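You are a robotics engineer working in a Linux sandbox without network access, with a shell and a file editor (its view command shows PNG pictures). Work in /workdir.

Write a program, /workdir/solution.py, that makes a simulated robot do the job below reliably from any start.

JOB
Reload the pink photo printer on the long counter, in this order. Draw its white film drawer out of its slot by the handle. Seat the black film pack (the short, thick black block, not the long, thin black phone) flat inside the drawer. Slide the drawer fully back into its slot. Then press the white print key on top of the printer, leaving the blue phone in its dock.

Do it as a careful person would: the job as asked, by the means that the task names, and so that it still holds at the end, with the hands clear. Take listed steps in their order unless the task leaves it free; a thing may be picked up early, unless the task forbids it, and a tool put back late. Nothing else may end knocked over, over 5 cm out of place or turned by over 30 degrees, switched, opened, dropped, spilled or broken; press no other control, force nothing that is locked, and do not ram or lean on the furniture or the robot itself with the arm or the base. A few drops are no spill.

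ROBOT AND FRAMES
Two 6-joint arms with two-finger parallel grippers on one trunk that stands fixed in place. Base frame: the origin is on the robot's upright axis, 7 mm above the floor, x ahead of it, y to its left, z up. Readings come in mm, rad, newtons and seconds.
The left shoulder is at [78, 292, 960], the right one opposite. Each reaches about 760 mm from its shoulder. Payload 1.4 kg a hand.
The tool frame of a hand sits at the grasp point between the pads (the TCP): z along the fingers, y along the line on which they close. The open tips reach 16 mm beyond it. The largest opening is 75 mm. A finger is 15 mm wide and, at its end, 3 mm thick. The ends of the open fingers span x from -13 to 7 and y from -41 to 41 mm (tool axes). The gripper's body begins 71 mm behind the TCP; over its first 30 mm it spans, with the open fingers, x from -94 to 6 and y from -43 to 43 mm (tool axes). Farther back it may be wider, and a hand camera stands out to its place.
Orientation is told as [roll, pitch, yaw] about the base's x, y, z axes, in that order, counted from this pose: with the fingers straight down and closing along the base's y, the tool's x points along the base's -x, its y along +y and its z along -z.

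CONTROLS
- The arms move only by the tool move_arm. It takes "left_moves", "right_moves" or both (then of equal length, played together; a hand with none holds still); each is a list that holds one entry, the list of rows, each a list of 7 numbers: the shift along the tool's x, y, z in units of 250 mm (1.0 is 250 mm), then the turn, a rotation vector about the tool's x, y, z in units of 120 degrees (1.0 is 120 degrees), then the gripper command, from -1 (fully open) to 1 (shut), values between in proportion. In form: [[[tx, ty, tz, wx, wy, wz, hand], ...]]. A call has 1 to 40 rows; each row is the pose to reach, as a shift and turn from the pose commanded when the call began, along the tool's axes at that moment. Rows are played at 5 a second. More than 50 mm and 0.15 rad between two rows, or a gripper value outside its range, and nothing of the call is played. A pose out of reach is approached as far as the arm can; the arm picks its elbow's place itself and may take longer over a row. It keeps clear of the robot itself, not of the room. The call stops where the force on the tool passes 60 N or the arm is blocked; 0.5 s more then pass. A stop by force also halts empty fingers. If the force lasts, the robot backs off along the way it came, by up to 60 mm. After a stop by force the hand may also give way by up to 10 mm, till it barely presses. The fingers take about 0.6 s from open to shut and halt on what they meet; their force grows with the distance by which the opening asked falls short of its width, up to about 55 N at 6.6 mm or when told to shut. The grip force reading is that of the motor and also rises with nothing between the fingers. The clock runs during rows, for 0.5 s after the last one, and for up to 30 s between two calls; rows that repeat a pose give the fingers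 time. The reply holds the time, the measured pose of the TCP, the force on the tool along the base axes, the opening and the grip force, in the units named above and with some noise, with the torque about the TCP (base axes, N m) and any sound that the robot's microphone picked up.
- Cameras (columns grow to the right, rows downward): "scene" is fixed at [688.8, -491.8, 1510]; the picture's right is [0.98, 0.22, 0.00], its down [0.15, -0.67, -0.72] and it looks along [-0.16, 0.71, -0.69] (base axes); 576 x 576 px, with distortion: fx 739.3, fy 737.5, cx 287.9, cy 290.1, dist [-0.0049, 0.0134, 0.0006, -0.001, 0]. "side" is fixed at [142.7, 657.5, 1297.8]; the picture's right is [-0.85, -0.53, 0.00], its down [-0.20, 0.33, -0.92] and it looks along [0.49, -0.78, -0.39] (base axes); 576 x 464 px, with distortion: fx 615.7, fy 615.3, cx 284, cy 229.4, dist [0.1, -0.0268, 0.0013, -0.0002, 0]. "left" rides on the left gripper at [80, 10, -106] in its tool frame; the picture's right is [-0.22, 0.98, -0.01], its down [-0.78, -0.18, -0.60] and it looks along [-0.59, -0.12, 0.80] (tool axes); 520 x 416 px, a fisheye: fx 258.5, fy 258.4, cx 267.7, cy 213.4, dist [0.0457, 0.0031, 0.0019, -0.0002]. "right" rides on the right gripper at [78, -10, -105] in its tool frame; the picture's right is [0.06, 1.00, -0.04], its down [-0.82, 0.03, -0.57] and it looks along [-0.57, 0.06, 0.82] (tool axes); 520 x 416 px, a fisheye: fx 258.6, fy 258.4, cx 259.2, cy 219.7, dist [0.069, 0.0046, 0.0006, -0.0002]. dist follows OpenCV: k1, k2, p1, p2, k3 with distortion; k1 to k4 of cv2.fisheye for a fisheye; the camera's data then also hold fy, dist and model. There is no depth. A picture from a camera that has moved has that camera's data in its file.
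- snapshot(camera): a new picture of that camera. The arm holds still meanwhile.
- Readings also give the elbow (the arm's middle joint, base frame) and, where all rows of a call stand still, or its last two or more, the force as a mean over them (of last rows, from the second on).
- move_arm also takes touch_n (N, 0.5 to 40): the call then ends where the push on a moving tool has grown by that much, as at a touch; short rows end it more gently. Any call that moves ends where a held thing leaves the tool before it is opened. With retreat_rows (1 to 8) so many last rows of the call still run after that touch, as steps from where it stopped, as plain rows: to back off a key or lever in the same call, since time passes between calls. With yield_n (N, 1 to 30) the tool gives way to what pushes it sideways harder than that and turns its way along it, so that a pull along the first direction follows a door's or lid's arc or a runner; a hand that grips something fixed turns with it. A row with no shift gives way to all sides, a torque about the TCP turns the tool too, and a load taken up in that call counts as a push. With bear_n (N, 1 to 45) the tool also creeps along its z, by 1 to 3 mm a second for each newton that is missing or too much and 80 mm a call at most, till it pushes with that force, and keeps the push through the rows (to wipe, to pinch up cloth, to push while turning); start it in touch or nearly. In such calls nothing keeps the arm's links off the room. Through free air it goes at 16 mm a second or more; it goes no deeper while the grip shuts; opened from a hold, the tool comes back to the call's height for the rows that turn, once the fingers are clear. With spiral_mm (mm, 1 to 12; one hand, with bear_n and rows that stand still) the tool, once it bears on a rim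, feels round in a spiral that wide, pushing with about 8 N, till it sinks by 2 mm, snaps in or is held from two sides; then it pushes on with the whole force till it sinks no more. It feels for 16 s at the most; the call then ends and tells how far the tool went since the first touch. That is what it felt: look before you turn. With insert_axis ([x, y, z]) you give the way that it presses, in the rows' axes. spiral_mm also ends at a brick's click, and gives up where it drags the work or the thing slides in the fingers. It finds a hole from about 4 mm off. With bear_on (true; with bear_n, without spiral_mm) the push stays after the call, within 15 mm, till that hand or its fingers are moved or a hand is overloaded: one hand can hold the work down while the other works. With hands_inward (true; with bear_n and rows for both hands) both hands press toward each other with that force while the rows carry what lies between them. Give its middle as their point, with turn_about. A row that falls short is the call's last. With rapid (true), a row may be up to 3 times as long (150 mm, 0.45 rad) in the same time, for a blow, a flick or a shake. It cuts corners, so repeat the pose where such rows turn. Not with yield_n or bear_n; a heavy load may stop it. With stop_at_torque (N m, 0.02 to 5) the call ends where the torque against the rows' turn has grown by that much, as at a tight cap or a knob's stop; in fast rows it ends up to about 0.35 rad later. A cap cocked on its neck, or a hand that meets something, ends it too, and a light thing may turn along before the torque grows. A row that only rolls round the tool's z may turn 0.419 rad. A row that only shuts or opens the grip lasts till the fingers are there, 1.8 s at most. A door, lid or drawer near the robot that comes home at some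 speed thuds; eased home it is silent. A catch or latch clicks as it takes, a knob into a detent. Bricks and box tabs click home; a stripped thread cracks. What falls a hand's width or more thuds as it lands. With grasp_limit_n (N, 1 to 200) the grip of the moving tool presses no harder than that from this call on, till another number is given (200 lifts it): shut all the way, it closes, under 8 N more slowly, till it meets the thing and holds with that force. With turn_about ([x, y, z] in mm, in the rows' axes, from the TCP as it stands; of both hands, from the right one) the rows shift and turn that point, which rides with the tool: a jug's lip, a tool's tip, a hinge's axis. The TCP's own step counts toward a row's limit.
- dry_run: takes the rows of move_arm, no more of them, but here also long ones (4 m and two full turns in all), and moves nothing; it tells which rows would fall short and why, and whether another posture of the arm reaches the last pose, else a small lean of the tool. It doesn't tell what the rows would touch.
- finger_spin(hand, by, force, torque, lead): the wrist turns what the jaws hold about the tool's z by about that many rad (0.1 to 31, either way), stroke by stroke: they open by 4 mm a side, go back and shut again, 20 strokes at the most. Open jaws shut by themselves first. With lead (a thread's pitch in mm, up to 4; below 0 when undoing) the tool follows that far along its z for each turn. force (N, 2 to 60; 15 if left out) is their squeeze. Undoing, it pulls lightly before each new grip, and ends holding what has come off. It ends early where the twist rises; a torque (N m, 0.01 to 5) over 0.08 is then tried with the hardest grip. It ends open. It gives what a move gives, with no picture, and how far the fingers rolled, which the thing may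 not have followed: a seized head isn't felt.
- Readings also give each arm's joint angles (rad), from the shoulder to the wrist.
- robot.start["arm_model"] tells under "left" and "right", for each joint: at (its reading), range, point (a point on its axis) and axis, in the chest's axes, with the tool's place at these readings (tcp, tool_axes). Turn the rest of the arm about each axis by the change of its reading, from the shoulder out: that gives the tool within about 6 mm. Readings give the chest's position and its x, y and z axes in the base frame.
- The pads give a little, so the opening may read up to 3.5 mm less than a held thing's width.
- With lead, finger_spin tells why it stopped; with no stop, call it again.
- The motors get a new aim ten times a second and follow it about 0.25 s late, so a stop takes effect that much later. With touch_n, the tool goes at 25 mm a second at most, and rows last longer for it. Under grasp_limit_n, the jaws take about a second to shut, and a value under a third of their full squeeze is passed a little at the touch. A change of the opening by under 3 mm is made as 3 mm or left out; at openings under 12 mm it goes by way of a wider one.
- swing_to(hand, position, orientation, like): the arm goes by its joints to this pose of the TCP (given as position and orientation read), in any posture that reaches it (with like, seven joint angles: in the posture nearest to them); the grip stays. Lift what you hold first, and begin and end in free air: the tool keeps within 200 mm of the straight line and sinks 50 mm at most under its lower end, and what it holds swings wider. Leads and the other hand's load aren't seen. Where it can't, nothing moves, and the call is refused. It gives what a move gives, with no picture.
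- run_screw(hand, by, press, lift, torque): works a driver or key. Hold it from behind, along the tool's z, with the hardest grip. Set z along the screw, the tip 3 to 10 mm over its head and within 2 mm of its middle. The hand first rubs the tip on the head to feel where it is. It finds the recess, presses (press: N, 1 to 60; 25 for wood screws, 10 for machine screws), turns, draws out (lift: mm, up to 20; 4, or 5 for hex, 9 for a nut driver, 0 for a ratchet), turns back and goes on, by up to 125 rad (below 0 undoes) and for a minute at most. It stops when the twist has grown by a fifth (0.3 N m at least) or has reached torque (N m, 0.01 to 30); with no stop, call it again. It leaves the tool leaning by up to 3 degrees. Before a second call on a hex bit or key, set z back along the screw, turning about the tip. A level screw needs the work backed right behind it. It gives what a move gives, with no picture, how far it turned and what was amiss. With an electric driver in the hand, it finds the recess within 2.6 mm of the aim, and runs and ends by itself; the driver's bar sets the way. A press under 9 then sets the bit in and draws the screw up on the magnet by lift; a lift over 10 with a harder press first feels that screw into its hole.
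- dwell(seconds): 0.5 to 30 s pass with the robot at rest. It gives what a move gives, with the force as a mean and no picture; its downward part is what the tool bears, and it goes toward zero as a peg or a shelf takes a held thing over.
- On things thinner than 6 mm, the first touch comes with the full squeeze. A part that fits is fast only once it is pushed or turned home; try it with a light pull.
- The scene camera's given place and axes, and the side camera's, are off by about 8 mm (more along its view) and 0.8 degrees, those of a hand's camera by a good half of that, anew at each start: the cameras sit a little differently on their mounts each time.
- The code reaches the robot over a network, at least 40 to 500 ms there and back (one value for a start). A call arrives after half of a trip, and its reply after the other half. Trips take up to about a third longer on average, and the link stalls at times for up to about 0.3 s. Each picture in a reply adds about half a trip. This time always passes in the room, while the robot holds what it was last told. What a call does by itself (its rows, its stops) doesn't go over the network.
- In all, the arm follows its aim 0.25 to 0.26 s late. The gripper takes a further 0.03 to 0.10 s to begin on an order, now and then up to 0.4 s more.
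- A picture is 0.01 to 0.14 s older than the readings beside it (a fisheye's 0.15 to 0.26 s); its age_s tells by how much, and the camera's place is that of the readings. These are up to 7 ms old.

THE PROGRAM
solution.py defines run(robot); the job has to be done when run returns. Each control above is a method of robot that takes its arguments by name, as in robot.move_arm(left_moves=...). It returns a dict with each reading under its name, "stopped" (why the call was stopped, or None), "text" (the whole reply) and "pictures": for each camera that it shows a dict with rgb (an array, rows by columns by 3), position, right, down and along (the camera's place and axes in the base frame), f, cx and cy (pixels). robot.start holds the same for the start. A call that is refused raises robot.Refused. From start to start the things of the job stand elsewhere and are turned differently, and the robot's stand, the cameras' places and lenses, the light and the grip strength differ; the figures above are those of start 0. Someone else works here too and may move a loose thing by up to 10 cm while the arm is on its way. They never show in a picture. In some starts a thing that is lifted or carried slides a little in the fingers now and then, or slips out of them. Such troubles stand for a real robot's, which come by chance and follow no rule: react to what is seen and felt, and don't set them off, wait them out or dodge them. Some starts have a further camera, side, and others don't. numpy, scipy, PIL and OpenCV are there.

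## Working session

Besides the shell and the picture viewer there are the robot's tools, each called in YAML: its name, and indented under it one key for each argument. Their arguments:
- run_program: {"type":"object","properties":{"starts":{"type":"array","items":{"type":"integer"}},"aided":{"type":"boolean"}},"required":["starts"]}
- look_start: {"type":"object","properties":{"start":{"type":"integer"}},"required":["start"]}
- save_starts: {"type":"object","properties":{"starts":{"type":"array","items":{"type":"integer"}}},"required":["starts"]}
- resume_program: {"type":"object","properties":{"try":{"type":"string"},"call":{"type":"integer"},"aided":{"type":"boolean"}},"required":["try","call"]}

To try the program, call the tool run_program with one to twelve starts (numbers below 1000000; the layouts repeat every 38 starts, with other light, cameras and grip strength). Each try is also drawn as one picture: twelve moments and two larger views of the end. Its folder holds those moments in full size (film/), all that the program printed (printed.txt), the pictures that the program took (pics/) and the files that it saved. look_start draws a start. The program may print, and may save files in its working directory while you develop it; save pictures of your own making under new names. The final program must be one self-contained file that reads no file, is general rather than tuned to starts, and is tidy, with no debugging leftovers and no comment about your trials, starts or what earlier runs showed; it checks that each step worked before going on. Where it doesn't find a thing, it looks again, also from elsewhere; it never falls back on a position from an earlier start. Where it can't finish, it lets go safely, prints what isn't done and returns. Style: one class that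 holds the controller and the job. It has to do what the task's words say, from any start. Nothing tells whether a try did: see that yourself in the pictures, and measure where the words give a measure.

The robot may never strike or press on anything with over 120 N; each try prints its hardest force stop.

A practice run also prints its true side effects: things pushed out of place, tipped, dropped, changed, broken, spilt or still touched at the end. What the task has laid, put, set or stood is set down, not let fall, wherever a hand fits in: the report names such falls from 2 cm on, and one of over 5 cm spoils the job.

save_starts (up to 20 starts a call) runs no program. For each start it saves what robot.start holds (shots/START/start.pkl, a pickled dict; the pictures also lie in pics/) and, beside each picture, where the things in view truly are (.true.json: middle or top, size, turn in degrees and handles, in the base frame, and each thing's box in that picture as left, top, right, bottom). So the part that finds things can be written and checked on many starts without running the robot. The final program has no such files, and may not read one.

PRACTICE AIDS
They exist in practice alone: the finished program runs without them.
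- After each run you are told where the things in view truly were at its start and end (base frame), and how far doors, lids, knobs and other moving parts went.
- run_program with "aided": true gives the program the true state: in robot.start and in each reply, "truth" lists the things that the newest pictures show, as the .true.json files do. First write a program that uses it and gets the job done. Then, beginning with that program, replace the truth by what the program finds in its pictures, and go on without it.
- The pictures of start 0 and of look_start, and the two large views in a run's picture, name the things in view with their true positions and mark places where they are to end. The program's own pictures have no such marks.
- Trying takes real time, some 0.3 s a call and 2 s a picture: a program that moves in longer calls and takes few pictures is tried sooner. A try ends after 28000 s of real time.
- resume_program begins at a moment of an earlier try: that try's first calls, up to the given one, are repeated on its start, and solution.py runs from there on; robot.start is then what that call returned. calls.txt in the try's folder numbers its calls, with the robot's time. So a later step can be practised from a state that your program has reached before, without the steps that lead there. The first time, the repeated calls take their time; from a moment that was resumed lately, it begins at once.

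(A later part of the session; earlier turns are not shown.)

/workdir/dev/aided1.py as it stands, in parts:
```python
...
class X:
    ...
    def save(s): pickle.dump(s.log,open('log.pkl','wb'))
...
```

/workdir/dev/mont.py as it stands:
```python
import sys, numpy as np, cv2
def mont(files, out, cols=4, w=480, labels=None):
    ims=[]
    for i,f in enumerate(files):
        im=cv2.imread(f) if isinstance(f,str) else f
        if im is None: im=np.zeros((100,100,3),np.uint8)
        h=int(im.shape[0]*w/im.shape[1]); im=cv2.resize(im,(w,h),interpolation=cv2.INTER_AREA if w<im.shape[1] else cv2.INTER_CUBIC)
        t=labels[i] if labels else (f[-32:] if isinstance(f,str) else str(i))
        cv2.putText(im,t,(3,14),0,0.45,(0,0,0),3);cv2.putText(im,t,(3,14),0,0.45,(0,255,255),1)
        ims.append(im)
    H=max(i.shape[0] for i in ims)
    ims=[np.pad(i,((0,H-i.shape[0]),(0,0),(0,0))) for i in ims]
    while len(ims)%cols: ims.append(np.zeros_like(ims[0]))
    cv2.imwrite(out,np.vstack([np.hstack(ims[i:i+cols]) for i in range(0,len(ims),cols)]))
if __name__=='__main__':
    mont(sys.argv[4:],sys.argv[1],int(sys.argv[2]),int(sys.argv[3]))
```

```bash
cd /workdir && cat src/40_see.py
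```

```text
    # ---------------------------------------------------------------- what is where

    def world(self, name):
        """A frame's pose in the base frame. An arm's frame corrects the reading of its hand."""
        if name is None:
            return np.eye(4)
        above = self.world(self.parent[name])
        if name in HANDS:
            return above @ pose(axes=self.reading(name)[:3, :3])
        if name.endswith(" arm"):
            above = pose(self.reading(name.split()[0])[:3, 3])
        return above @ self.local[name]

    def chain(self, name):
        return [] if name is None else [name] + self.chain(self.parent[name])

    def span(self, name):
        first = 6 * list(self.local).index(name)
        return slice(first, first + 6)

    def doubt(self, name, mm, degrees=0):
        """Widen the uncertainty of a frame, along and about its own axes."""
        sigma = np.r_[np.broadcast_to(mm, 3), np.radians(np.broadcast_to(degrees, 3))]
        self.cov[self.span(name), self.span(name)] += np.diag(sigma ** 2)

    def put(self, name, parent, T, mm, degrees):
        """Hang a frame on a parent anew, at the pose T in the base frame."""
        self.parent[name], self.local[name] = parent, inv(self.world(parent)) @ T
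        self.cov = np.pad(self.cov, (0, 6 * len(self.local) - len(self.cov)))
        self.cov[self.span(name)] = self.cov[:, self.span(name)] = 0
        self.doubt(name, mm, degrees)

    def belief(self):
        return dict(self.parent), dict(self.local), self.cov.copy()

    def believe(self, belief, change=None):
        self.parent, self.local, self.cov = dict(belief[0]), dict(belief[1]), belief[2].copy()
        if change is not None:
            change = change.reshape(-1, 6)
            for name, move, axes in zip(list(self.local), change[:, :3], rot(change[:, 3:])):
                self.local[name] = self.local[name] @ pose(move, axes)

    def start_frames(self):
        self.parent, self.local, self.cov = {}, {}, np.zeros((0, 0))
        self.put("counter", None, shift(z=COUNTER_GUESS), (0, 0, 15), 0)
        for name, parent in (("printer", "counter"), ("drawer", "printer"), ("pack", "counter")):
            self.put(name, parent, shift(z=5000), 0, 0)
        for hand in HANDS:
            self.put(hand + " arm", None, np.eye(4), 7, 3)
            self.put(hand, hand + " arm", np.eye(4), 0, 0)
        for camera, picture in self.robot.start["pictures"].items():
            axes = np.array([picture[key] for key in ("right", "down", "along")]).T
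            place = pose(picture["position"], rot(rotvec(axes)))
            if camera in HANDS:
                self.put(camera + " camera", camera, place, (2.5, 2.5, 5), 0.35)
            else:
                self.put(camera + " camera", None, place, (5, 5, 9), 0.6)

    @staticmethod
    def hand_solids(hand, opening):
        solids = [(hand, "hull", corners) for corners in HULL]
        for colour, sections in (("finger", FINGER), ("hull", FINGER_ROOT)):
            for side, pair in itertools.product((-1, 1), zip(sections[1:], sections)):
                corners = [(xs[i], side * (opening / 2 + ys[j]), z)
                           for i in (0, 1) for j in (0, 1) for z, xs, ys in pair]
                solids.append((hand, colour, np.array(corners, float)))
        return solids

    def solids(self):
        """The modelled solids: frame, colour and corners in that frame."""
        return SOLIDS + [solid for hand in HANDS for solid in self.hand_solids(hand, self.width(hand))]

    def drawn_out(self):
        return -self.local["drawer"][0, 3]

    def expect_drawer(self, drawn_out, mm):
        self.put("drawer", "printer", self.world("printer") @ shift(-drawn_out), (mm, 0, 0), 0)

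    # ---------------------------------------------------------------- seeing

    def outline(self, camera, picture, frames):
        """Points along those edges of the frames' solids that should show in the picture."""
        solids = self.solids()
        to_camera = inv(self.world(camera + " camera"))
        places = {name: to_camera @ self.world(name) for name in {s[0] for s in solids}}
        owner = np.array([s[0] for s in solids] + ["counter", "room"])
        colour = np.array([s[1] for s in solids] + ["wood", "room"])
        own = np.array([s[2] for s in solids])
        corners = np.array([apply(places[s[0]], s[2]) for s in solids])
        quads = corners[:, FACES]
        normal = unit(np.cross(quads[:, :, 3] - quads[:, :, 0], quads[:, :, 2] - quads[:, :, 1]))
        normal *= np.sign(np.sum(normal * (quads.mean(2) - corners.mean(1)[:, None]), -1))[..., None]
        offset = np.sum(normal * quads.mean(2), -1)
        counter = to_camera @ self.world("counter")
        printer = to_camera @ self.world("printer")

        def cast(rays):
            """The solid that each ray meets first, and at which multiple of its length."""
            slope = normal.astype(np.float32) @ rays.T.astype(np.float32) + 1e-9
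            t = offset.astype(np.float32)[..., None] / slope
            enter = np.where(slope < 0, t, -1e9).max(1)
            enter[(enter > np.where(slope > 0, t, 1e9).min(1)) | (enter < 0)] = 1e9
            ground = counter[:3, 2] @ counter[:3, 3] / np.minimum(rays @ counter[:3, 2], -1e-3)
            depth = (rays * ground[:, None] - printer[:3, 3]) @ printer[:3, 0]
            behind = len(solids) + (abs(depth) > COUNTER_REACH)
            return np.where(enter.min(0) < 1e9, enter.argmin(0), behind), enter.min(0)

        chosen = np.flatnonzero(np.isin(owner, frames))
        ends = unit(corners[chosen][:, EDGES])
        counts = (norm(ends[:, :, 0] - ends[:, :, 1], axis=-1) * picture["f"] / 4).astype(int).ravel()
        line = np.repeat(np.arange(counts.size), counts)
        part = ((np.arange(line.size) - (np.cumsum(counts) - counts)[line] + 0.5) / counts[line])[:, None]
        solid, (a, b) = chosen[line // 12], EDGES[line % 12].T
        along = corners[solid, b] - corners[solid, a]
        points = corners[solid, a] + part * along
        aside = unit(np.cross(along, points)) * norm(points, axis=1)[:, None] * 1.2 / picture["f"]
        pixels = project(picture, points)
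        plus, minus = cast(points + aside)[0], cast(points - aside)[0]
        tone = np.log(np.array([COLOURS[name] for name in colour]) + 15.0) @ OPPONENT.T
        mine = np.isin(owner, frames) | (np.arange(len(owner)) >= len(solids))
        keep = (self.in_view(picture, points) & (colour[plus] != colour[minus])
                & ((1 - cast(points)[1]) * norm(points, axis=1) < 0.6)
                & ((plus == solid) | (minus == solid))
                & (colour[plus] != "hull") & (colour[minus] != "hull")
                & (norm(tone[plus] - tone[minus], axis=1) > np.where(mine[plus] & mine[minus], 0.2, 0.5)))
        in_shade = (owner[solid] == "pack") & ((owner[plus] == "drawer") | (owner[minus] == "drawer"))
        edges = {"frame": owner[solid], "point": own[solid, a] + part * (own[solid, b] - own[solid, a]),
                 "normal": unit(project(picture, points + aside) - pixels),
                 "contrast": (tone[plus] - tone[minus]) * np.where(in_shade, 0.15, 1)[:, None], "line": line}
        edges.update(solid=solid, a=a, b=b, part=part, plus=colour[plus], minus=colour[minus])  #DEV
        return {key: value[keep] for key, value in edges.items()}

    @staticmethod
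    def in_view(picture, points):
        pixels = project(picture, points)
        size = np.array(picture["rgb"].shape[1::-1])
        return np.all((pixels > 4) & (pixels < size - 5), -1) & (unit(points)[..., 2] > 0.55)

    def motion(self, camera, picture, edges):
        """The edge points' pixels, and how these move with each frame's shift and turn."""
        view = self.world(camera + " camera")
        seen = np.zeros((len(edges["point"]), 3))
        moves = np.zeros((len(seen), len(self.cov), 3))
        for frame in set(edges["frame"]):
            rows = edges["frame"] == frame
            points = apply(self.world(frame), edges["point"][rows])
            seen[rows] = apply(inv(view), points)
            for sign, chain in ((1, self.chain(frame)), (-1, self.chain(camera + " camera"))):
                for name in chain:
                    T = self.world(name)
                    swing = np.cross(T[:3, :3].T, points[:, None] - T[:3, 3])
                    both = np.concatenate([T[:3, :3].T + 0 * swing, swing], 1)
                    moves[rows, self.span(name)] += sign * both @ view[:3, :3]
        pixels = project(picture, seen)
        slope = (project(picture, seen[:, None] + 0.01 * np.eye(3)) - pixels[:, None]) / 0.01
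        return pixels, np.swapaxes(moves @ slope, 1, 2)

    @staticmethod
    def agreement(picture, blur, edges, pixels, raw=False):
        """How much of each edge's expected contrast shows at pixels[:, edge]; 1 is all of it."""
        if ("steps", blur) not in picture:
            rgb = picture["rgb"].astype(np.float32)
            level = cv2.GaussianBlur(rgb, (0, 0), 7) + 15
            smooth = cv2.GaussianBlur(rgb, (0, 0), blur) * np.float32(2.5 * np.hypot(blur, 1.1))
            picture["steps", blur] = [np.gradient(smooth, axis=axis) / level @ OPPONENT.T for axis in (1, 0)]
        step = sum(sample(image, pixels) * edges["normal"][:, [i]].astype(np.float32)
                   for i, image in enumerate(picture["steps", blur]))
        if raw: return step  #DEV
        # Shading can weaken or reverse a small step in brightness, but hardly one in hue.
        bright, hue = edges["contrast"][:, 0], edges["contrast"][:, 1:]
        light = step[..., 0] * np.sign(bright)
        light = np.maximum(light, -light * np.interp(abs(bright), (0.3, 1.0), (0.4, -0.6)))
        tint = np.sum(step[..., 1:] * hue / np.maximum(norm(hue, axis=1), 0.2)[:, None], -1)
        stray = np.sqrt(np.maximum(np.sum(step[..., 1:] ** 2, -1) - tint ** 2, 0))
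        return np.maximum(light + 1.5 * tint - 0.7 * stray, 0) / (0.35 + 0.6 * norm(edges["contrast"], axis=1))

    def support(self, picture, blur, edges, pixels):
        return np.minimum(self.agreement(picture, blur, edges, pixels) / 0.5, 1).mean(-1)

    def guesses(self, picture, edges, pixels, moves):
        """A few distinct likely corrections, in units of the uncertainty, by a random search."""
        some = np.linspace(0, len(pixels) - 1, min(len(pixels), 140)).astype(int)
        edges = {key: value[some] for key, value in edges.items()}
        pixels, moves = pixels[some], moves[some].reshape(2 * len(some), -1)
        _, reach, ways = np.linalg.svd(moves / np.sqrt(len(some)), full_matrices=False)
        ways, reach = ways[reach > 0.4], reach[reach > 0.4]
        if not len(reach):
            return [np.zeros(moves.shape[1])]
        count = int(np.clip(60 * np.prod(np.maximum(reach / 2.5, 1)), 300, 6000))
        tries = self.random.normal(size=(count, len(reach))) * self.random.uniform(0.5, 1.8, (count, 1))
        for blur, scatter in ((3, 3.0), (3, 2.0), (1.6, 1.2), (1.6, 0.8), (1.6, None)):
            moved = pixels + (tries @ (ways @ moves.T)).reshape(len(tries), -1, 2)
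            score = self.support(picture, blur, edges, moved) - 0.004 * np.sum(tries ** 2, 1)
            tries = tries[np.argsort(-score)]
            if scatter:
                noise = self.random.normal(size=(12, 40, len(reach))) * np.minimum(scatter / reach, 0.6)
                tries = np.r_[tries[:40], (tries[:40] + noise).reshape(-1, len(reach))]
        best = [tries[0]]
        for other in tries[:120]:
            if len(best) < 3 and all(norm((other - one) * reach) > 4 for one in best):
                best.append(other)
        return [one @ ways for one in best]

    def refine(self, camera, picture, frames, prior, root, z):
        """Gauss-Newton fit of the outline to the nearest edges; returns its merit and belief."""
        for slack in (2.5, 1.5, 1.0):
            self.believe(prior, root @ z)
            edges = self.outline(camera, picture, frames)
            if len(edges["line"]) < 12:
                return 0, prior
            pixels, moves = self.motion(camera, picture, edges)
            A = np.einsum("ni,nik->nk", edges["normal"], moves) @ root
            s = np.arange(-7, 7.01, 0.5)[:, None]
            r = self.agreement(picture, 0.8, edges, pixels + s[..., None] * edges["normal"])
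            bend = np.minimum(r[:-2] + r[2:] - 2 * r[1:-1], -1e-6)
            peak = (r[1:-1] > r[:-2]) & (r[1:-1] >= r[2:])
            where = s[1:-1] + 0.25 * np.clip((r[:-2] - r[2:]) / bend, -1, 1) + A @ z
            strength = peak * np.minimum(r[1:-1] / 0.5, 1) ** 2
            # Points of one edge share their errors, so a long edge counts for little more than a short one.
            trust = 1 / (0.8 ** 2 + 0.45 ** 2 * np.bincount(edges["line"])[edges["line"]])
            for _ in range(6):
                weight = strength * np.exp(-0.5 * ((where - A @ z) / slack) ** 2)
                support = np.sqrt(weight.max(0))
                weight *= trust / (weight.sum(0) + 0.15)
                information = np.eye(len(z)) + A.T @ (weight.sum(0)[:, None] * A)
                z = np.linalg.solve(information, A.T @ (weight * where).sum(0))
        self.believe(prior, root @ z)
        self.cov = root @ np.linalg.solve(information, root.T)
        parts = [support[edges["frame"] == frame] for frame in frames]
        weakest = min([support.mean()] + [part.mean() for part in parts if len(part) >= 25])
        merit = (support.mean() + weakest) / 2 - 0.004 * z @ z
        self.dev.append(dict(edges=edges, A=A, z=z, w=weight.sum(0), res=(weight * where).sum(0) / (weight.sum(0) + 1e-9) - A @ z, merit=merit, support=support, trust=trust))  #DEV
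        return merit, self.belief()

    def fit(self, camera, picture, frames, least=0.5):
        """Correct the belief by the frames' outline; returns the fit's merit, 0 if it is poor."""
        self.dev = []  #DEV
        prior = self.belief()
        edges = self.outline(camera, picture, frames)
        if len(edges["line"]) < 12:
            return 0
        variance, ways = np.linalg.eigh(self.cov)
        root = ways[:, variance > 1e-10] * np.sqrt(variance[variance > 1e-10])
        pixels, moves = self.motion(camera, picture, edges)
        fits = [self.refine(camera, picture, frames, prior, root, z)
                for z in self.guesses(picture, edges, pixels, moves @ root)]
        merit, belief = max(fits, key=lambda fit: fit[0])
        self.believe(belief if merit >= least else prior)
        self.dev.sort(key=lambda d: -d["merit"])  #DEV
        return merit if merit >= least else 0

    def candidates(self, camera, picture, thing):
        """Likely poses of a thing: its top view is matched with the picture laid on the counter."""
        frames, height, headings = THINGS[thing]
        to_camera = inv(self.world(camera + " camera"))
        tone = np.log(cv2.GaussianBlur(picture["rgb"], (0, 0), 1) + np.float32(15)) @ OPPONENT.T
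        hidden = np.zeros(tone.shape[:2], np.uint8)
        for frame, _, corners in self.solids():
            seen = apply(to_camera @ self.world(frame), corners)
            if frame not in frames and self.in_view(picture, seen).any():
                cv2.fillConvexPoly(hidden, cv2.convexHull(project(picture, seen).astype(np.int32)), 1)
        grid = np.stack(np.meshgrid(*[np.arange(*span, CELL) for span in SEARCH_AREA], height), -1)[:, :, 0]
        seen = apply(to_camera @ self.world("counter"), grid)
        pixels = project(picture, seen)
        shown = self.in_view(picture, seen) & (sample(hidden, pixels) == 0)
        if not shown.any():
            return []
        top = sample(tone, pixels)
        top[~shown] = np.median(top[shown], 0)
        solids = sorted((s for s in SOLIDS if s[0] in frames), key=lambda s: s[2][:, 2].max())
        middle = solids[-1][2].mean(0)
        found = []
        for heading in headings:
            shapes = [apply(turn(z=heading), s[2] - middle)[:, :2] / CELL for s in solids]
            low, high = np.min(shapes, (0, 1)).round() - 4, np.max(shapes, (0, 1)).round() + 4
            view = np.full((*(high - low + 1).astype(int)[::-1], 3), COLOURS["wood"], np.uint8)
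            for solid, shape in zip(solids, shapes):
                cv2.fillConvexPoly(view, cv2.convexHull((shape - low).round().astype(np.int32)), COLOURS[solid[1]])
            view = np.log(cv2.GaussianBlur(view, (0, 0), 0.8) + np.float32(15)) @ OPPONENT.T
            likeness = cv2.matchTemplate(top, view, cv2.TM_CCOEFF_NORMED)
            contrast = cv2.matchTemplate(top, view, cv2.TM_CCOEFF) / np.sum((view - view.mean((0, 1))) ** 2)
            score = np.maximum(likeness, 0) * np.clip(contrast / 0.4, 0, 1)
            for row, column in np.argwhere((score > 0.25) & (score == cv2.dilate(score, np.ones((9, 9))))):
                x, y = grid[row, column, :2] - low * CELL
                found.append((score[row, column], shift(x, y) @ turn(z=heading)))
        best = []
        for _, T in sorted(found, key=lambda item: -item[0]):
            if len(best) < 4 and all(norm(T[:2, 3] - other[:2, 3]) > 40 for other in best):
                best.append(T)
                self.scores.append(_)  #DEV
        bottom = min(s[2][:, 2].min() for s in solids)
        return [self.world("counter") @ T @ shift(-middle[0], -middle[1], -bottom) for T in best]

    def lightness(self, camera, picture, frame, points):
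        """The logarithm of the brightness at rows of a frame's points."""
        seen = apply(inv(self.world(camera + " camera")) @ self.world(frame), points)
        return np.log(sample(picture["rgb"], project(picture, seen)).mean(-1) + 15)

    def lettering(self, camera, picture, frame, places):
        """How well the label stands out from the pack's top, were the pack at one of the places."""
        strips = apply(np.array(places), box((-2, 2, -24, -16, 16, 24), range(-26, 27, 2), [9]))
        light = self.lightness(camera, picture, frame, strips).reshape(len(places), 6, -1).mean(2)
        return np.max(light[:, :2].mean(1) - light[:, 2:].max(1))

    def shows_pack_seated(self, camera, picture):
        """Whether the pack is inside the drawer and covers neither its rims nor the printer's top."""
        across, along = np.linspace(-42, 42, 15), np.linspace(8, 92, 15)
        rims = [np.r_[box([1.5 + d], across, [RIM_HEIGHT]), box(along, (-46.5 + d, 46.5 + d), [RIM_HEIGHT])]
                for d in (-1.5, 0, 1.5)]
        rim = np.percentile(self.lightness(camera, picture, "drawer", np.array(rims)).max(0), 8)
        top = np.percentile(self.lightness(camera, picture, "printer", box([6], across, [61.7])[None]), 25)
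        middle = box(range(32, 90, 8), range(-14, 15, 7), [SEAT_HEIGHT + 9])[None]
        inside = np.percentile(self.lightness(camera, picture, "drawer", middle), 65)
        places = [SEATED @ shift(x) @ turn(z=twist) for x in range(-10, 11, 2) for twist in range(-16, 17, 4)]
        self.note("SEATED?", rim - inside, top - inside, self.lettering(camera, picture, "drawer", places))  #DEV
        present = self.lettering(camera, picture, "drawer", places) > 0.2 or rim - inside > 0.6
        return present and rim - inside > 0.25 and top - inside > 0.15

    def search(self, camera, picture, thing):
        """Look for a thing all over the counter; returns whether it was found."""
        prior, fits = self.belief(), []
        self.scores = []  #DEV
        starts = [("counter", T @ turn(z=twist), (10, 10, 0), (0, 0, 11))
                  for T in self.candidates(camera, picture, thing)
                  for twist in ((0, 45, 90, 135) if thing == "pack" else (0,))]
        if thing == "pack" and self.drawn_out() > 80:
            starts.append(("drawer", self.world("drawer") @ SEATED, (5, 7, 0), (0, 0, 8)))
            starts += [("drawer", self.world("drawer") @ T, (10, 10, 3), (5, 5, 10)) for T in LEANING]
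        for start in starts:
            self.believe(prior)
            self.put(thing, *start)
            merit = self.fit(camera, picture, THINGS[thing][0])
            # Three sides of the pack also fit the end of the black phone, which has no label.
            if thing == "pack" and self.lettering(camera, picture, "pack", [shift()]) < 0.12:
                merit -= 0.28
            fits.append((merit, self.belief()))
        merit, belief = max(fits, key=lambda fit: fit[0], default=(0, prior))
        self.note("search", camera, thing, sorted(round(f[0], 2) for f in fits)[::-1][:5], [f[0] for f in fits[-5:]])  #DEV
        self.believe(belief if merit > 0.58 else prior)
        return merit > 0.58

    def snapshot(self, camera):
        return self.robot.snapshot(camera=camera)["pictures"][camera]

    def sees_printer(self, camera, picture):
        self.doubt("printer", (1, 1, 0), (0, 0, 0.3))
        if self.fit(camera, picture, ("printer", "drawer"), 0.58):
            return True
        prior = self.belief()
        self.doubt("drawer", (45, 0, 0))
        if self.fit(camera, picture, ("printer", "drawer"), 0.58):
            return True
        self.believe(prior)
        return False

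    def sees_pack(self, camera, picture):
        """Whether the pack still lies on the counter about where it was last seen."""
        if self.parent["pack"] != "counter":
            return False
        self.doubt("pack", (6, 6, 0), (0, 0, 4))
        return bool(self.fit(camera, picture, ("pack",), 0.62))

    def look(self, camera):
        """Update the belief from a new picture; returns the things that were where expected."""
        picture = self.snapshot(camera)
        return [thing for thing, sees in (("printer", self.sees_printer), ("pack", self.sees_pack))
                if sees(camera, picture)]

    def check_hold(self, hand):
        """See how the pack sits between the fingers, in case it has slid."""
        picture = self.snapshot(hand)
        self.sees_printer(hand, picture)
        self.doubt("pack", (3, 0.3, 3), (0.5, 4, 0.5))
        self.fit(hand, picture, ("pack",), 0.6)
```

```bash
cd /workdir && cat dev/devtail.py dev/build.py dev/ed.py dev/resume.py dev/show.py dev/x1.py; ls runs
```

```text
import pickle, re, time, sys, traceback
np.set_printoptions(precision=1, suppress=True, linewidth=220)
def _fmt(a):
    if isinstance(a,(float,np.floating)): return '%.2f'%a if abs(a)<1 else '%.1f'%a
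    if isinstance(a,(list,tuple,np.ndarray)): return '['+' '.join(_fmt(x) for x in a)+']'
    return str(a)
class Spy:
    def __init__(s,robot,owner): s.r=robot;s.o=owner;s.start=robot.start;s.Refused=robot.Refused;s.n=0
    def __getattr__(s,name):
        def f(**k):
            r=getattr(s.r,name)(**k);s.n+=1
            ex=[l for l in r['text'].split('\n') if l and not re.match(r'(time_s|left_|right_|chest|taken|left joints|right joints)',l)]
            if ex or r.get('stopped'): s.o.note('!!',name,r.get('stopped'),ex)
            for t in r.get('truth',[]) or []:
                if 'top' not in t: s.o.T[t['name']]=t
            for p in r['pictures'].values(): p['n']=s.n
            return r
        return f
class Dev(Reloader):
    def __init__(s,robot):
        s.lines=[];s.fits=[];s.pics={};s.T={};s.cost=0;s.insearch=False
        super().__init__(Spy(robot,s))
    def note(s,*a): s.lines.append('%d %.0fs '%(s.robot.n,s.last['time_s'])+' '.join(_fmt(x) for x in a))
    def state(s):
        P=s.world('printer');K=inv(s.world('drawer' if s.parent['pack']=='drawer' else 'printer'))@s.world('pack')
        return 'P',np.r_[P[:3,3],np.degrees(rotvec(P[:3,:3])[2])],'out',s.drawn_out(),'K',s.parent['pack'],K[:3,3],Rotation.from_matrix(K[:3,:3]).as_euler('xyz',degrees=True).round(1)
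    def search(s,*a):
        s.insearch=True;r=super().search(*a);s.insearch=False;s.keep(a[0],a[1],THINGS[a[2]][0],s.belief(),float(r));s.note('  found',r,*s.state());return r
    def keep(s,camera,picture,frames,b,m):
        key=(picture.get('n',0),camera)
        if key not in s.pics: s.pics[key]={k:(cv2.imencode('.png',v)[1] if k=='rgb' else v) for k,v in picture.items() if isinstance(k,str)}
        s.fits.append(dict(key=key,frames=frames,prior=b,post=s.belief(),merit=m,last={k:v for k,v in s.last.items() if k not in('pictures','truth')},T=dict(s.T)))
    def fit(s,camera,picture,frames,least=.5):
        b=s.belief();m=super().fit(camera,picture,frames,least)
        if not s.insearch:
            s.keep(camera,picture,frames,b,m)
            if s.dev:
                st=s.state()
                s.note('  fit',camera,frames[0],'OK' if m else 'NO',s.dev[0]['merit'],len(s.dev[0]['w']),*(st[4:] if frames[0]=='pack' else st[:4] if frames[0]=='printer' else ()),*(('arm',s.local[camera+' arm'][:3,3]) if camera in HANDS and frames[0]=='printer' else ()))
        return m
    def glide(s,h,G,*a,**k):
        r=super().glide(h,G,*a,**k);s.note('    glide',h,G[:3,3],'err',s.world(h)[:3,3]-G[:3,3],gap(s.world(h),G)[1],'q',s.joints(h)[2],'w',s.width(h));return r
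    def trim(s,h,G,*a,**k):
        n=s.robot.n;r=super().trim(h,G,*a,**k)
        if s.robot.n>n: s.note('    trim',s.robot.n-n,'err',s.world(h)[:3,3]-G[:3,3],gap(s.world(h),G)[1])
        return r
    def grip(s,h,*a,**k):
        p=s.world(h)[:3,3];super().grip(h,*a,**k);s.note('    grip',h,a[0],'w',s.width(h),'moved',s.world(h)[:3,3]-p)
def run(robot):
    d=Dev(robot);t=time.process_time()
    try: d.run()
    except Exception: print(traceback.format_exc()[-900:])
    print('calls',d.robot.n,'pics',len(d.pics),'cpu %.0f'%(time.process_time()-t),' '.join(_fmt(x) for x in d.state()))
    open('notes.txt','w').write('\n'.join(d.lines)+'\n')
    pickle.dump(dict(start=robot.start,fits=d.fits,pics=d.pics),open('log.pkl','wb'))
import sys,glob
def source(dev=True):
    s=''.join(open(f).read() for f in sorted(glob.glob('/workdir/src/*.py')))
    if dev: return s+open('/workdir/dev/devtail.py').read()
    return ''.join(l for l in s.splitlines(True) if not l.rstrip().endswith('#DEV')).replace(', raw=False','')
if __name__=='__main__':
    open('/workdir/solution.py','w').write(source('final' not in sys.argv))
S='/workdir/src/40_see.py';M='/workdir/src/50_move.py';J='/workdir/src/60_job.py';C='/workdir/src/10_model.py';H='/workdir/src/00_head.py';D='/workdir/dev/devtail.py'
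def sub(f,a,b):
    s=open(f).read(); assert s.count(a)==1,(f,a,s.count(a)); open(f,'w').write(s.replace(a,b))
def between(f,a,b,new):
    s=open(f).read();i=s.index(a);j=s.index(b,i+1) if b else len(s);open(f,'w').write(s[:i]+new+s[j:])
"""python3 resume.py RUN CALL test.py : builds solution.py = dev source + test(d), with the belief of that moment."""
import sys,pickle,base64,zlib
from build import source
run,call,test=sys.argv[1],int(sys.argv[2]),sys.argv[3]
L=pickle.load(open(f'/workdir/runs/{run}/log.pkl','rb'))
st=dict(L['start']);st['pictures']={c:{k:v for k,v in p.items() if k!='rgb'} for c,p in st['pictures'].items()}
f=[f for f in L['fits'] if f['key'][0]<=call][-1]
blob=base64.b64encode(zlib.compress(pickle.dumps((st,f['post'],f['last'])))).decode()
open('/workdir/solution.py','w').write(source()+'''
import base64,zlib
def tprinter(T):
    d=T['film drawer'];R=rot([0,0,np.arctan2(-d['axis'][1],-d['axis'][0])])
    return pose((np.array(d['centre'])+R@[-54.5+d['now'],0,-17]+np.array(d['handles'][0])+R@[20+d['now'],0,-24])/2,R),d['now']
def tp(d):
    P,o=tprinter(d.T);return _fmt([*P[:3,3],np.degrees(rotvec(P[:3,:3])[2])])+' out %%.1f axz %%.3f'%%(o,d.T['film drawer']['axis'][2])
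def run(robot):
    st,b,last=pickle.loads(zlib.decompress(base64.b64decode("%s")))
    now=dict(robot.start);now.pop('pictures',None)
    class R:
        start={**st,**{k:v for k,v in last.items()},**now};Refused=robot.Refused
        def __getattr__(s,n): return getattr(robot,n)
    d=Dev(R());d.believe(b)
    for h in HANDS:
        w=d.width(h);d.opening[h]=0 if w<10 or d.parent['pack']==h else min(w,75);d.take_stock(h)
    try: test(d)
    except Exception: print(traceback.format_exc()[-900:])
    open('notes.txt','w').write('\\n'.join(d.lines)+'\\n')
    pickle.dump(dict(start=R.start,fits=d.fits,pics=d.pics),open('log.pkl','wb'))
'''%blob+open(test).read())
from vis import *
def load(run):
    L=pickle.load(open(glob.glob(f'/workdir/runs/{run}/log.pkl')[0],'rb'));v=V(L['start']);return L,v
def pic(L,key):
    p=dict(L['pics'][key]);p['rgb']=cv2.imdecode(p['rgb'],1);return p
def restore(L,v,f,which='post'):
    v.last=f['last'];v.believe(f[which]);return pic(L,f['key'])
if __name__=='__main__':
    ims=[];lab=[];crop='full' not in sys.argv
    for a in sys.argv[1:]:
        if a=='full': continue
        if 'start' in a: L,v=load(a);run_=a;continue
        f=[f for f in L['fits'] if f['key'][0]==int(a)][-1];p=restore(L,v,f)
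        ims.append(overlay(v,f['key'][1],p,[('printer','drawer'),('pack',)],crop=crop));lab.append('%s %s %s'%(run_,a,f['key'][1]))
    mont(ims,'/workdir/view/a.png',min(3,len(ims)),560,lab)
def test(d):
    h='right';G=d.world(h)
    def show(*a):
        d.snapshot('scene');print(*a,'key',d.T['photo printer print key']['now'],tp(d),'F',d.last[h+'_ft_force'],_fmt((d.world(h)-G)[:3,3]),_fmt(gap(G,d.world(h))),d.last['time_s'])
    for down in (6,12,18,25):
        ax=(d.reading(h)[:3,:3].T@[0,0,-1.]).tolist()
        d.last.update(d.robot.move_arm(right_moves=[[[0,0,0,0,0,0,1]]*10],bear_n=down,insert_axis=ax,bear_on=True));show(down)
    print('\n'.join(d.lines)[:1500])
002_start9
003_start2
003_start9
004_start14
005_start14
006_start1
006_start16
006_start17
008_start0
008_start14
009_start1
009_start2
009_start3
009_start4
009_start5
009_start6
010_start10
010_start11
010_start12
010_start13
010_start4
010_start7
010_start8
010_start9
011_start13
012_start4
013_start4
014_start13
014_start4
014_start8
```

```bash
cd /workdir && grep -v "fit " runs/014_start8/notes.txt | cut -c1-330 | tail -22; echo; tail -12 runs/014_start8/calls.txt | cut -c1-300
```

```text
150 234s touch 1.1
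150 234s travel right [340.0 -410.0 1010.0] [-20 -20 -20 -10 7]
151 242s travel left [740.8 72.4 922.6] [-21 -10 -4 2]
154 247s     glide left [761.3 62.0 891.4] err [0.29 -0.15 2.0] 0.37 q 0.69 w 0.00
159 252s     trim 4 err [-0.82 -0.20 0.14] 0.63
160 252s steer [2.3 0.66]
161 254s     glide left [760.7 62.3 879.5] err [-0.51 0.28 0.28] 0.24 q 0.77 w 0.00
162 256s     glide left [760.7 62.3 877.5] err [-0.61 0.28 0.78] 0.31 q 0.77 w 0.00
162 256s key 1 [-0.63 0.28 0.74] 
163 257s     glide left [760.7 62.3 877.5] err [-0.11 0.38 -0.82] 0.14 q 0.77 w 0.00
163 257s key 2.5 [-0.12 0.35 -0.82] 
164 258s     glide left [760.7 62.3 877.5] err [-0.61 -0.22 -2.0] 0.13 q 0.77 w 0.00
164 258s key 4.5 [-0.63 -0.22 -2.1] 
165 258s !! move_arm None [heard: click]
165 259s     glide left [760.7 62.3 877.5] err [-1.1 0.38 -4.2] 0.36 q 0.77 w 0.00
165 259s key 7 [-1.1 0.39 -4.3] heard: click
166 260s     glide left [760.7 62.3 877.5] err [-2.0 0.88 -7.7] 1.1 q 0.77 w 0.00
166 260s key 10 [-2.1 0.89 -8.0] heard: click
167 263s     glide left [750.6 67.3 919.0] err [-2.3 5.3 -32.7] 3.4 q 0.85 w 0.00
167 263s travel left [340.0 410.0 1010.0] [-7 0]
168 263s !! move_arm stopped in row 15 (left hand): the force on the tool passed its limit at 60 N (the readings are from after the stop); the commanded pose is now the measured one [stops so far: 1, the hardest at 60 N stopped in row 15 (left hand): the force on the tool passed its limit at 60 N (the readings are from after the
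169 266s !! swing_to None [stops so far: 1, the hardest at 60 N]

158 251.2 s move_arm
159 252.4 s move_arm
160 252.5 s snapshot
161 254.4 s move_arm
162 255.6 s move_arm
163 256.8 s move_arm
164 258.0 s move_arm
165 259.2 s move_arm
166 260.3 s move_arm
167 262.9 s move_arm
168 266.5 s move_arm
169 267.3 s swing_to
```

```bash
cd /workdir && grep -v "fit " runs/014_start13/notes.txt | cut -c1-260 | awk '$1>=118' | grep -v "!! snapshot" | head -90
```

```text
119 220s     glide left [564.4 106.1 835.7] err [0.03 0.36 -2.8] 0.42 q 2.0 w 24.4
120 221s     trim 1 err [0.43 -1.1 -0.66] 0.35
122 223s     trim 1 err [0.49 0.37 -0.57] 0.49
123 223s steer [2.2 0.70]
124 225s     glide left [576.1 91.5 824.7] err [-0.59 0.41 -2.5] 0.38 q 1.9 w 24.4
125 227s     trim 1 err [-0.39 -0.29 -2.1] 0.61
125 227s at handle [0.71 -1.8 1.1]
126 229s     grip left 0 w 6.4 moved [0.20 -0.30 0.30]
128 231s     glide left [588.2 91.3 822.9] err [6.5 5.5 1.2] 2.1 q 1.8 w 6.4
130 231s haul 12.0 9.2 lag -6.8 slid 15.2 out 109.7
131 235s     glide left [577.0 93.8 823.5] err [0.86 -4.2 -0.90] 1.2 q 1.9 w 6.4
133 235s haul -15.2 4 lag 0.67 slid 5.7 out 109.4
134 237s     grip left 20 w 19.6 moved [-1.5 2.8 -2.8]
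135 239s     glide left [561.8 121.6 838.1] err [-1.5 0.02 -2.4] 0.16 q 2.0 w 19.6
136 242s     glide right [704.6 7.6 908.9] err [-1.1 -0.88 -7.9] 0.71 q 0.86 w 0.00
137 242s touch 0.91
137 242s travel left [340.0 410.0 1010.0] [0]
138 249s travel right [703.7 2.0 906.3] [10]
141 253s     glide right [720.6 18.8 877.6] err [-0.38 -0.24 -1.8] 0.56 q 0.80 w 0.00
143 255s     trim 1 err [-0.32 -0.33 -1.5] 0.55
144 255s steer [1.5 0.60]
145 257s     glide right [720.3 19.4 865.6] err [0.03 0.39 2.6] 0.30 q 0.80 w 0.00
146 258s     glide right [720.3 19.4 863.6] err [0.13 0.29 0.36] 0.19 q 0.80 w 0.00
147 260s     glide right [720.3 19.4 863.6] err [-1.2 -0.91 -6.5] 0.92 q 0.80 w 0.00
147 260s travel left [555.7 127.7 874.5] [15]
150 270s     glide left [570.0 108.3 835.5] err [0.86 -0.85 -2.0] 0.37 q 2.0 w 23.6
152 272s     trim 2 err [-0.74 0.75 -0.35] 0.55
154 274s     trim 1 err [-0.76 0.27 -0.22] 0.64
155 274s steer [1.6 0.51]
156 276s     glide left [581.9 93.5 824.5] err [-0.46 0.59 -0.57] 0.28 q 1.9 w 23.6
156 276s at handle [0.51 -0.70 -0.36]
157 279s     grip left 0 w 7.2 moved [0.30 -0.50 -1.5]
159 281s     glide left [593.9 93.8 822.4] err [-1.7 2.0 0.50] 0.57 q 1.8 w 6.8
161 281s haul 12.0 5.8 lag 1.6 slid 6.8 out 102.9
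162 285s     glide left [615.2 95.3 823.2] err [-2.7 0.52 0.10] 0.48 q 1.7 w 6.8
164 285s haul 25.0 6.6 lag 2.6 slid 6.9 out 87.3
165 285s !! move_arm stopped in row 8 (right hand): the force on the tool passed its limit at 84 N (the readings are from after the stop); the commanded pose is now the measured one [stops so far: 1, the hardest at 84 N stopped in row 8 (right hand): the force
166 288s !! swing_to None [stops so far: 1, the hardest at 84 N]
166 289s     glide left [637.1 95.9 822.8] err [0.05 2.0 0.70] 1.4 q 1.6 w 6.8
168 289s haul 25.0 7.9 lag -0.17 slid 28.4 out 80.4
169 289s !! move_arm None [stops so far: 1, the hardest at 84 N]
169 293s     glide left [612.0 98.5 822.5] err [-1.3 -3.0 -0.30] 0.75 q 1.7 w 6.8
171 293s haul -28.4 4 lag -1.5 slid 0.63 out 80.4
172 293s !! move_arm None [stops so far: 1, the hardest at 84 N]
172 295s     grip left 20 w 20.0 moved [-1.1 2.6 -2.1]
173 295s !! move_arm None [stops so far: 1, the hardest at 84 N]
173 297s     glide left [592.7 125.4 838.0] err [-0.96 0.74 -0.59] 0.33 q 1.9 w 20.0
174 297s !! move_arm stopped in row 3 (right hand): the force on the tool passed its limit at 79 N (the readings are from after the stop); the commanded pose is now the measured one [stops so far: 2, the hardest at 84 N stopped in row 3 (right hand): the force
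175 298s !! swing_to None [stops so far: 2, the hardest at 84 N]
175 299s     glide right [698.9 1.2 854.8] err [7.5 6.6 -43.9] 3.6 q 0.88 w 0.00
176 299s touch 0.97
176 299s travel left [340.0 410.0 1010.0] [0]
177 299s !! move_arm None [stops so far: 2, the hardest at 84 N]
177 307s travel right [705.7 5.7 904.6] [1]
178 307s !! move_arm None [stops so far: 2, the hardest at 84 N]
180 308s !! move_arm None [stops so far: 2, the hardest at 84 N]
180 311s     glide right [722.4 23.0 876.7] err [-0.58 -0.03 -0.59] 0.45 q 0.79 w 0.00
181 311s steer [0.83 0.41]
182 311s !! move_arm None [stops so far: 2, the hardest at 84 N]
182 313s     glide right [722.2 23.0 864.7] err [2.1 1.2 7.5] 1.0 q 0.77 w 0.00
183 313s !! move_arm None [stops so far: 2, the hardest at 84 N]
183 314s     glide right [722.2 23.0 862.7] err [-0.55 -0.21 0.59] 0.55 q 0.80 w 0.00
184 314s !! move_arm None [stops so far: 2, the hardest at 84 N]
184 316s     glide right [722.2 23.0 862.7] err [-1.6 -1.1 -6.3] 0.94 q 0.79 w 0.00
184 316s travel left [585.8 131.3 874.0] [15]
185 316s !! move_arm None [stops so far: 2, the hardest at 84 N]
187 323s !! move_arm None [stops so far: 2, the hardest at 84 N]
187 326s     glide left [600.7 112.3 835.0] err [0.11 -1.0 -5.5] 0.56 q 1.8 w 24.0
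188 326s !! move_arm None [stops so far: 2, the hardest at 84 N]
189 327s !! move_arm None [stops so far: 2, the hardest at 84 N]
190 329s !! move_arm None [stops so far: 2, the hardest at 84 N]
191 330s !! move_arm None [stops so far: 2, the hardest at 84 N]
191 331s     trim 4 err [2.3 0.08 2.8] 0.87
193 331s !! move_arm None [stops so far: 2, the hardest at 84 N]
193 333s     trim 1 err [-0.47 -0.68 1.0] 0.76
194 333s steer [1.7 0.78]
195 333s !! move_arm None [stops so far: 2, the hardest at 84 N]
195 335s     glide left [612.3 97.6 824.1] err [-0.26 -0.54 -4.5] 0.75 q 1.7 w 23.6
196 335s !! move_arm None [stops so far: 2, the hardest at 84 N]
197 337s !! move_arm None [stops so far: 2, the hardest at 84 N]
197 338s     trim 2 err [-1.5 0.46 -5.4] 1.5
197 338s at handle [2.5 -4.8 1.6]
198 338s !! move_arm None [stops so far: 2, the hardest at 84 N]
198 340s     grip left 0 w 7.6 moved [2.7 -0.10 2.4]
200 340s !! move_arm stopped in row 7 (right hand): the force on the tool passed its limit at 139 N (the readings are from after the stop); the commanded pose is now the measured one [stops so far: 3, the hardest at 139 N stopped in row 7 (right hand): the for
201 343s !! swing_to None [stops so far: 3, the hardest at 139 N]
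201 344s     glide left [626.6 99.4 821.0] err [8.3 1.5 0.40] 2.3 q 1.6 w 7.2
203 344s haul 12.0 7.8 lag -8.4 slid 20.5 out 80.0
204 344s !! move_arm None [stops so far: 3, the hardest at 139 N]
204 347s     glide left [615.7 99.1 820.9] err [-1.9 -3.2 -0.40] 0.82 q 1.7 w 7.2
```

```bash
cd /workdir && ls runs/014_start8/film runs/014_start13/film; ls runs/014_start13/pics | tail -50 | head -50 | tr '\n' ' '
```

```text
runs/014_start13/film:
00_0s.png
01_53s.png
02_79s.png
03_127s.png
04_202s.png
05_281s.png
06_340s.png
07_408s.png
08_462s.png
09_494s.png
10_555s.png
11_590s.png

runs/014_start8/film:
00_0s.png
01_26s.png
02_47s.png
03_69s.png
04_80s.png
05_99s.png
06_120s.png
07_146s.png
08_183s.png
09_215s.png
10_224s.png
11_267s.png
308_left.json 308_left.png 310_left.json 310_left.png 312_left.json 312_left.png 315_scene.json 315_scene.png 317_scene.json 317_scene.png 318_left.json 318_left.png 320_scene.json 320_scene.png 321_left.json 321_left.png 323_scene.json 323_scene.png 324_left.json 324_left.png 328_left.json 328_left.png 331_right.json 331_right.png 338_right.json 338_right.png 344_right.json 344_right.png 350_right.json 350_right.png 352_left.json 352_left.png 356_left.json 356_left.png 359_scene.json 359_scene.png 361_scene.json 361_scene.png 362_left.json 362_left.png 364_scene.json 364_scene.png 365_left.json 365_left.png 367_scene.json 367_scene.png 368_left.json 368_left.png 372_left.json 372_left.png 
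```

View /workdir/runs/014_start8/film.png

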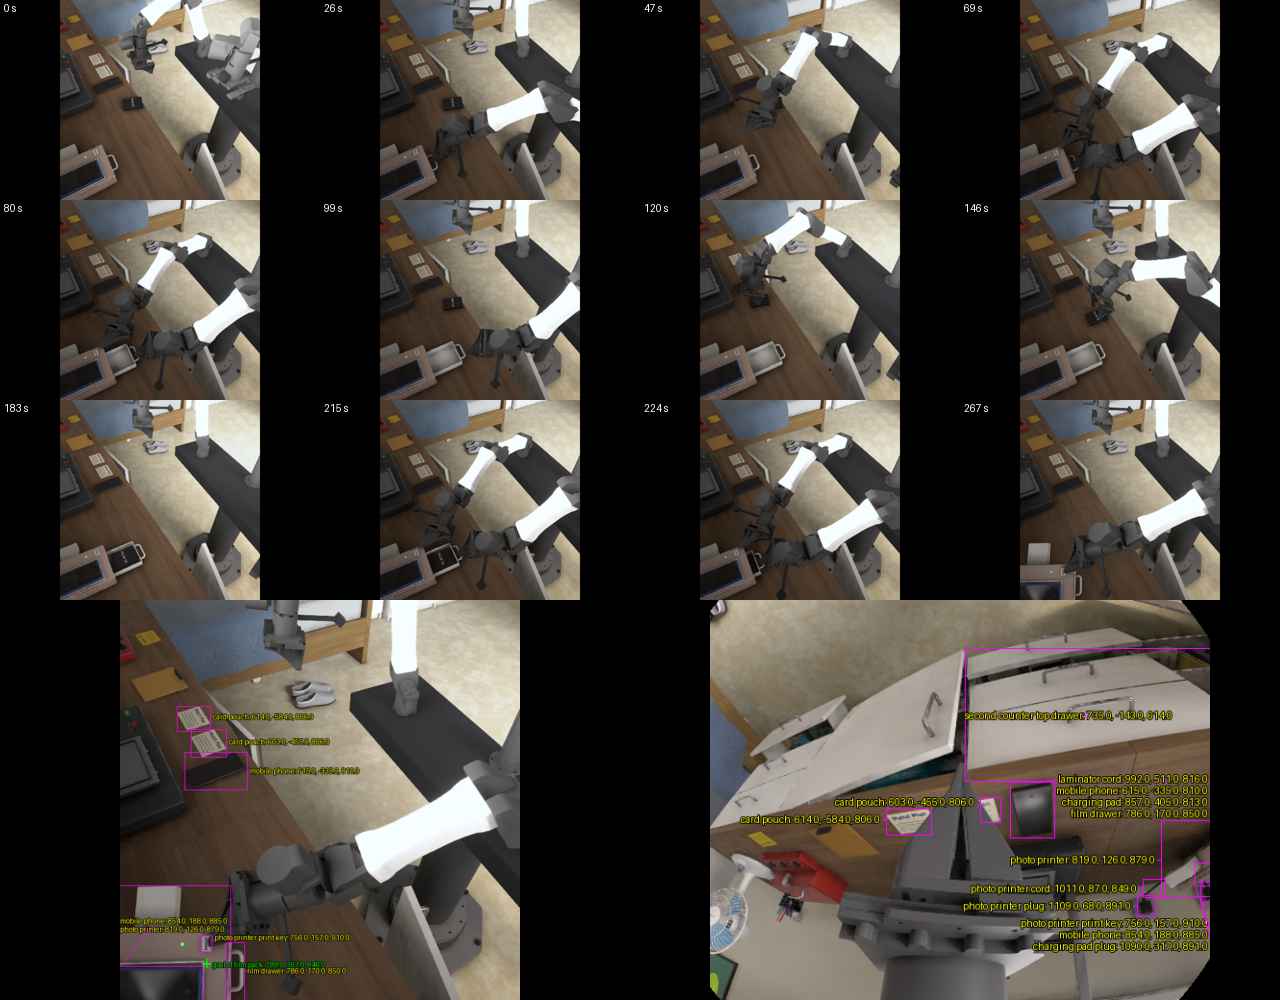

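```bash
cd /workdir && python3 -c "
from PIL import Image
a=Image.open('runs/014_start8/film/11_267s.png');print(a.size)
w,h=a.size
a.crop((0,int(h*.6),int(w*.5),h)).resize((1000,800),Image.LANCZOS).save('view/a.png')
"; ls runs/014_start8; cat runs/014_start8/printed.txt | head -30
```

```text
(640, 400)
calls.txt
film
film.png
log.pkl
notes.txt
pics
printed.txt
solution.py
Done: find the printer and the pack
Done: draw out the drawer
Done: seat the film pack
Done: shut the drawer
Done: press the print key
calls 169 pics 67 cpu 15 P [740.2 101.9 805.4 0.90] out 0.90 K drawer [56.9 0.00 22.0] [-0.00 0.00 -0.00]
```

View /workdir/view/a.png

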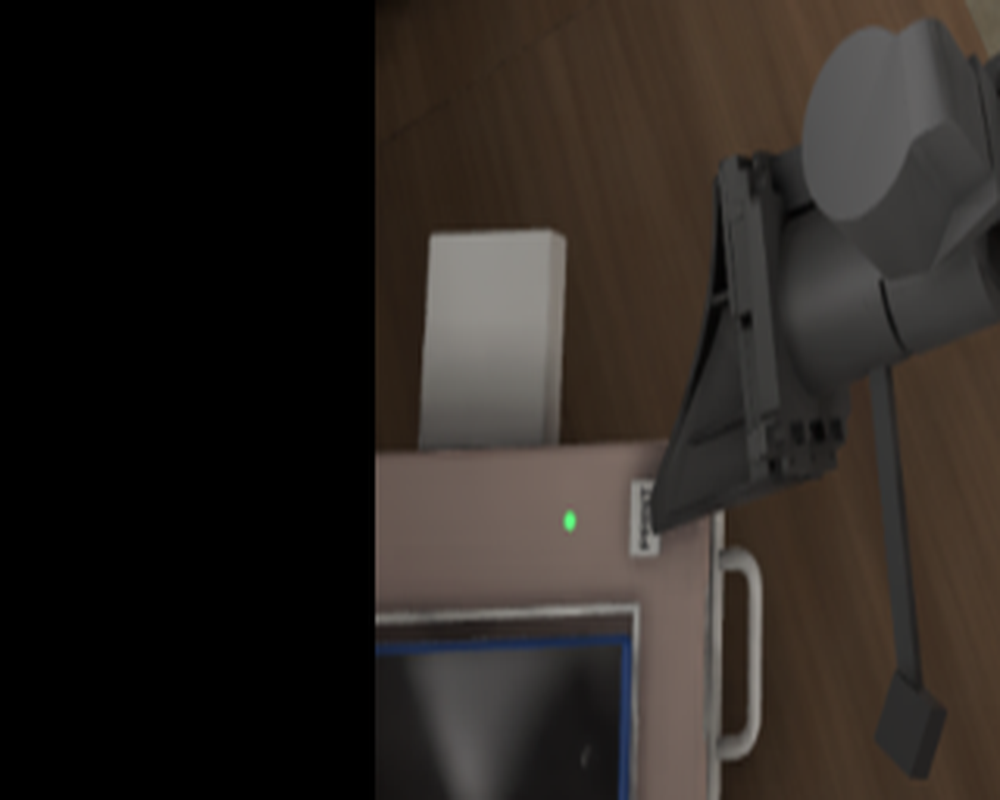

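```bash
cd /workdir/dev && cat tkey.py tbrace.py vis.py; ls ../shots | tr '\n' ' '
```

```text
from vis import *
for i in range(20):
    st,T=shot(i);v=V(st);P,now=tprinter(T)
    v.put('counter',None,shift(z=P[2,3]),0,0);v.put('printer','counter',P,0,0);v.expect_drawer(0,0)
    out=[]
    key=(P@shift(28,-46.3,66))[:3,3]
    for hand,side in SIDE.items():
        x,y=(key-v.arms[hand]['point'][0])[:2]
        poses=np.array([shift(*key)@shift(z=12)@lean(np.degrees(np.arctan2(y,x)),t,90*side)@shift(z=-TIP) for t in (50,56,62,68)])
        q,m=v.solve(hand,poses);out.append(' '.join('%.2f'%a if b<.5 else '-%3.0f'%b for a,b in zip(q[:,2],m)))
    print(i,key,' | '.join(out))
from vis import *
from scipy.spatial import cKDTree
def dense(v,h,o): return np.concatenate([fill(s[2],16) for s in v.hand_solids(h,o)])
for i in (0,1,4,5,6,7,8,12,14,15,18):
  for H in (42,):
    st,T=shot(i);v=V(st);P,now=tprinter(T)
    v.put('counter',None,shift(z=P[2,3]),0,0);v.put('printer','counter',P,0,0);v.expect_drawer(0,0)
    v.needs_steadying=True
    h,g=v.plan_handle();o=OTHER[h]
    ax=v.plan_touch(apply(P,CORNERS[o]),np.arange(50,83,2),[o],np.degrees(rotvec(P[:3,:3])[2])-H*SIDE[o])[1]
    B=shift(*apply(P,CORNERS[o])[0])@ax@shift(z=-TIP)
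    q,m=v.solve(o,[B,shift(z=14)@B]);qh,mh=v.solve(h,[P@g,P@shift(-110)@g])
    t=cKDTree(apply(B,dense(v,o,0)));c=np.array([t.query(apply(P@shift(-x)@g,dense(v,h,AJAR)))[0].min() for x in (0,30,60,110)])
    c2=v.clearance([P@g],v.hand_points(h,AJAR),('printer','drawer','counter'))
    c3=cKDTree(apply(P,fill(SOLIDS[8][2],12))).query(apply(B,dense(v,o,0)))[0].min()
    print('%2d'%i,H,P[:3,3].round(),h[0],'t%d'%(np.degrees(np.arccos(-g[2,2]))),qh[0],'| brace t%d'%(np.degrees(np.arccos(-ax[2,2]))),q[0],m,'clear',c.round(),c2,'key %.1f'%c3)
import sys,os; sys.path.insert(0,'/workdir/dev')
os.environ['OPENBLAS_NUM_THREADS']='1'
import pickle,json,glob,time
from mont import mont
from build import source
exec(source())
def V(start):
    class R: Refused=KeyError
    R.start=start
    v=Dev(R);v.keep=lambda *a:None
    return v
np.set_printoptions(precision=1,suppress=True,linewidth=220)
def truth(ts,T=None):
    T={} if T is None else T
    for t in ts or []:
        if 'top' not in t: T[t['name']]=t
    return T
def tprinter(T):
    d=T['film drawer'];R=rot([0,0,np.arctan2(-d['axis'][1],-d['axis'][0])])
    return pose((np.array(d['centre'])+R@[-54.5+d['now'],0,-17]+np.array(d['handles'][0])+R@[20+d['now'],0,-24])/2,R),d['now']
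def tpack(T):
    t=T['film pack'];return shift(*t['centre'])@turn(z=(t['yaw']+180)%180-90)
def shot(i):
    st=pickle.load(open(f'/workdir/shots/{i}/start.pkl','rb'))
    return st,truth(json.load(open(f'/workdir/shots/{i}/pics/000_scene.true.json'))['things'])
def overlay(v,cam,pic,groups,S=3,crop=True):
    im=cv2.resize(pic['rgb'][...,::-1],None,fx=S,fy=S,interpolation=cv2.INTER_CUBIC);al=[]
    for fr,col in zip(groups,[(0,255,0),(0,255,255),(255,255,0)]):
        e=v.outline(cam,pic,fr)
        if not len(e['line']):continue
        px=v.motion(cam,pic,e)[0];al.append(px);ag=v.agreement(pic,.8,e,px[None])[0]
        for p,a in zip(px,ag): cv2.circle(im,tuple(np.round(((p+.5)*S-.5)*16).astype(int)),20,col if a>.25 else (0,0,255),-1,cv2.LINE_AA,4)
    if crop and al:
        a=np.vstack(al)*S;c=(a.min(0)+a.max(0))/2;h=max((a.max(0)-a.min(0))/[1.25,1])/2+25;h=np.array([h*1.25,h])
        lo=np.maximum(c-h,0).astype(int);hi=(c+h).astype(int);im=im[lo[1]:hi[1],lo[0]:hi[0]]
        H=int(im.shape[1]/1.25)
        im=np.pad(im,((0,max(0,H-im.shape[0])),(0,max(0,int(im.shape[0]*1.25)-im.shape[1])),(0,0)))
    return im
0 1 10 11 12 13 14 15 16 17 18 19 2 3 38 39 4 40 41 42 43 44 45 46 47 48 49 5 50 51 52 53 54 55 56 57 6 7 8 9 
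```

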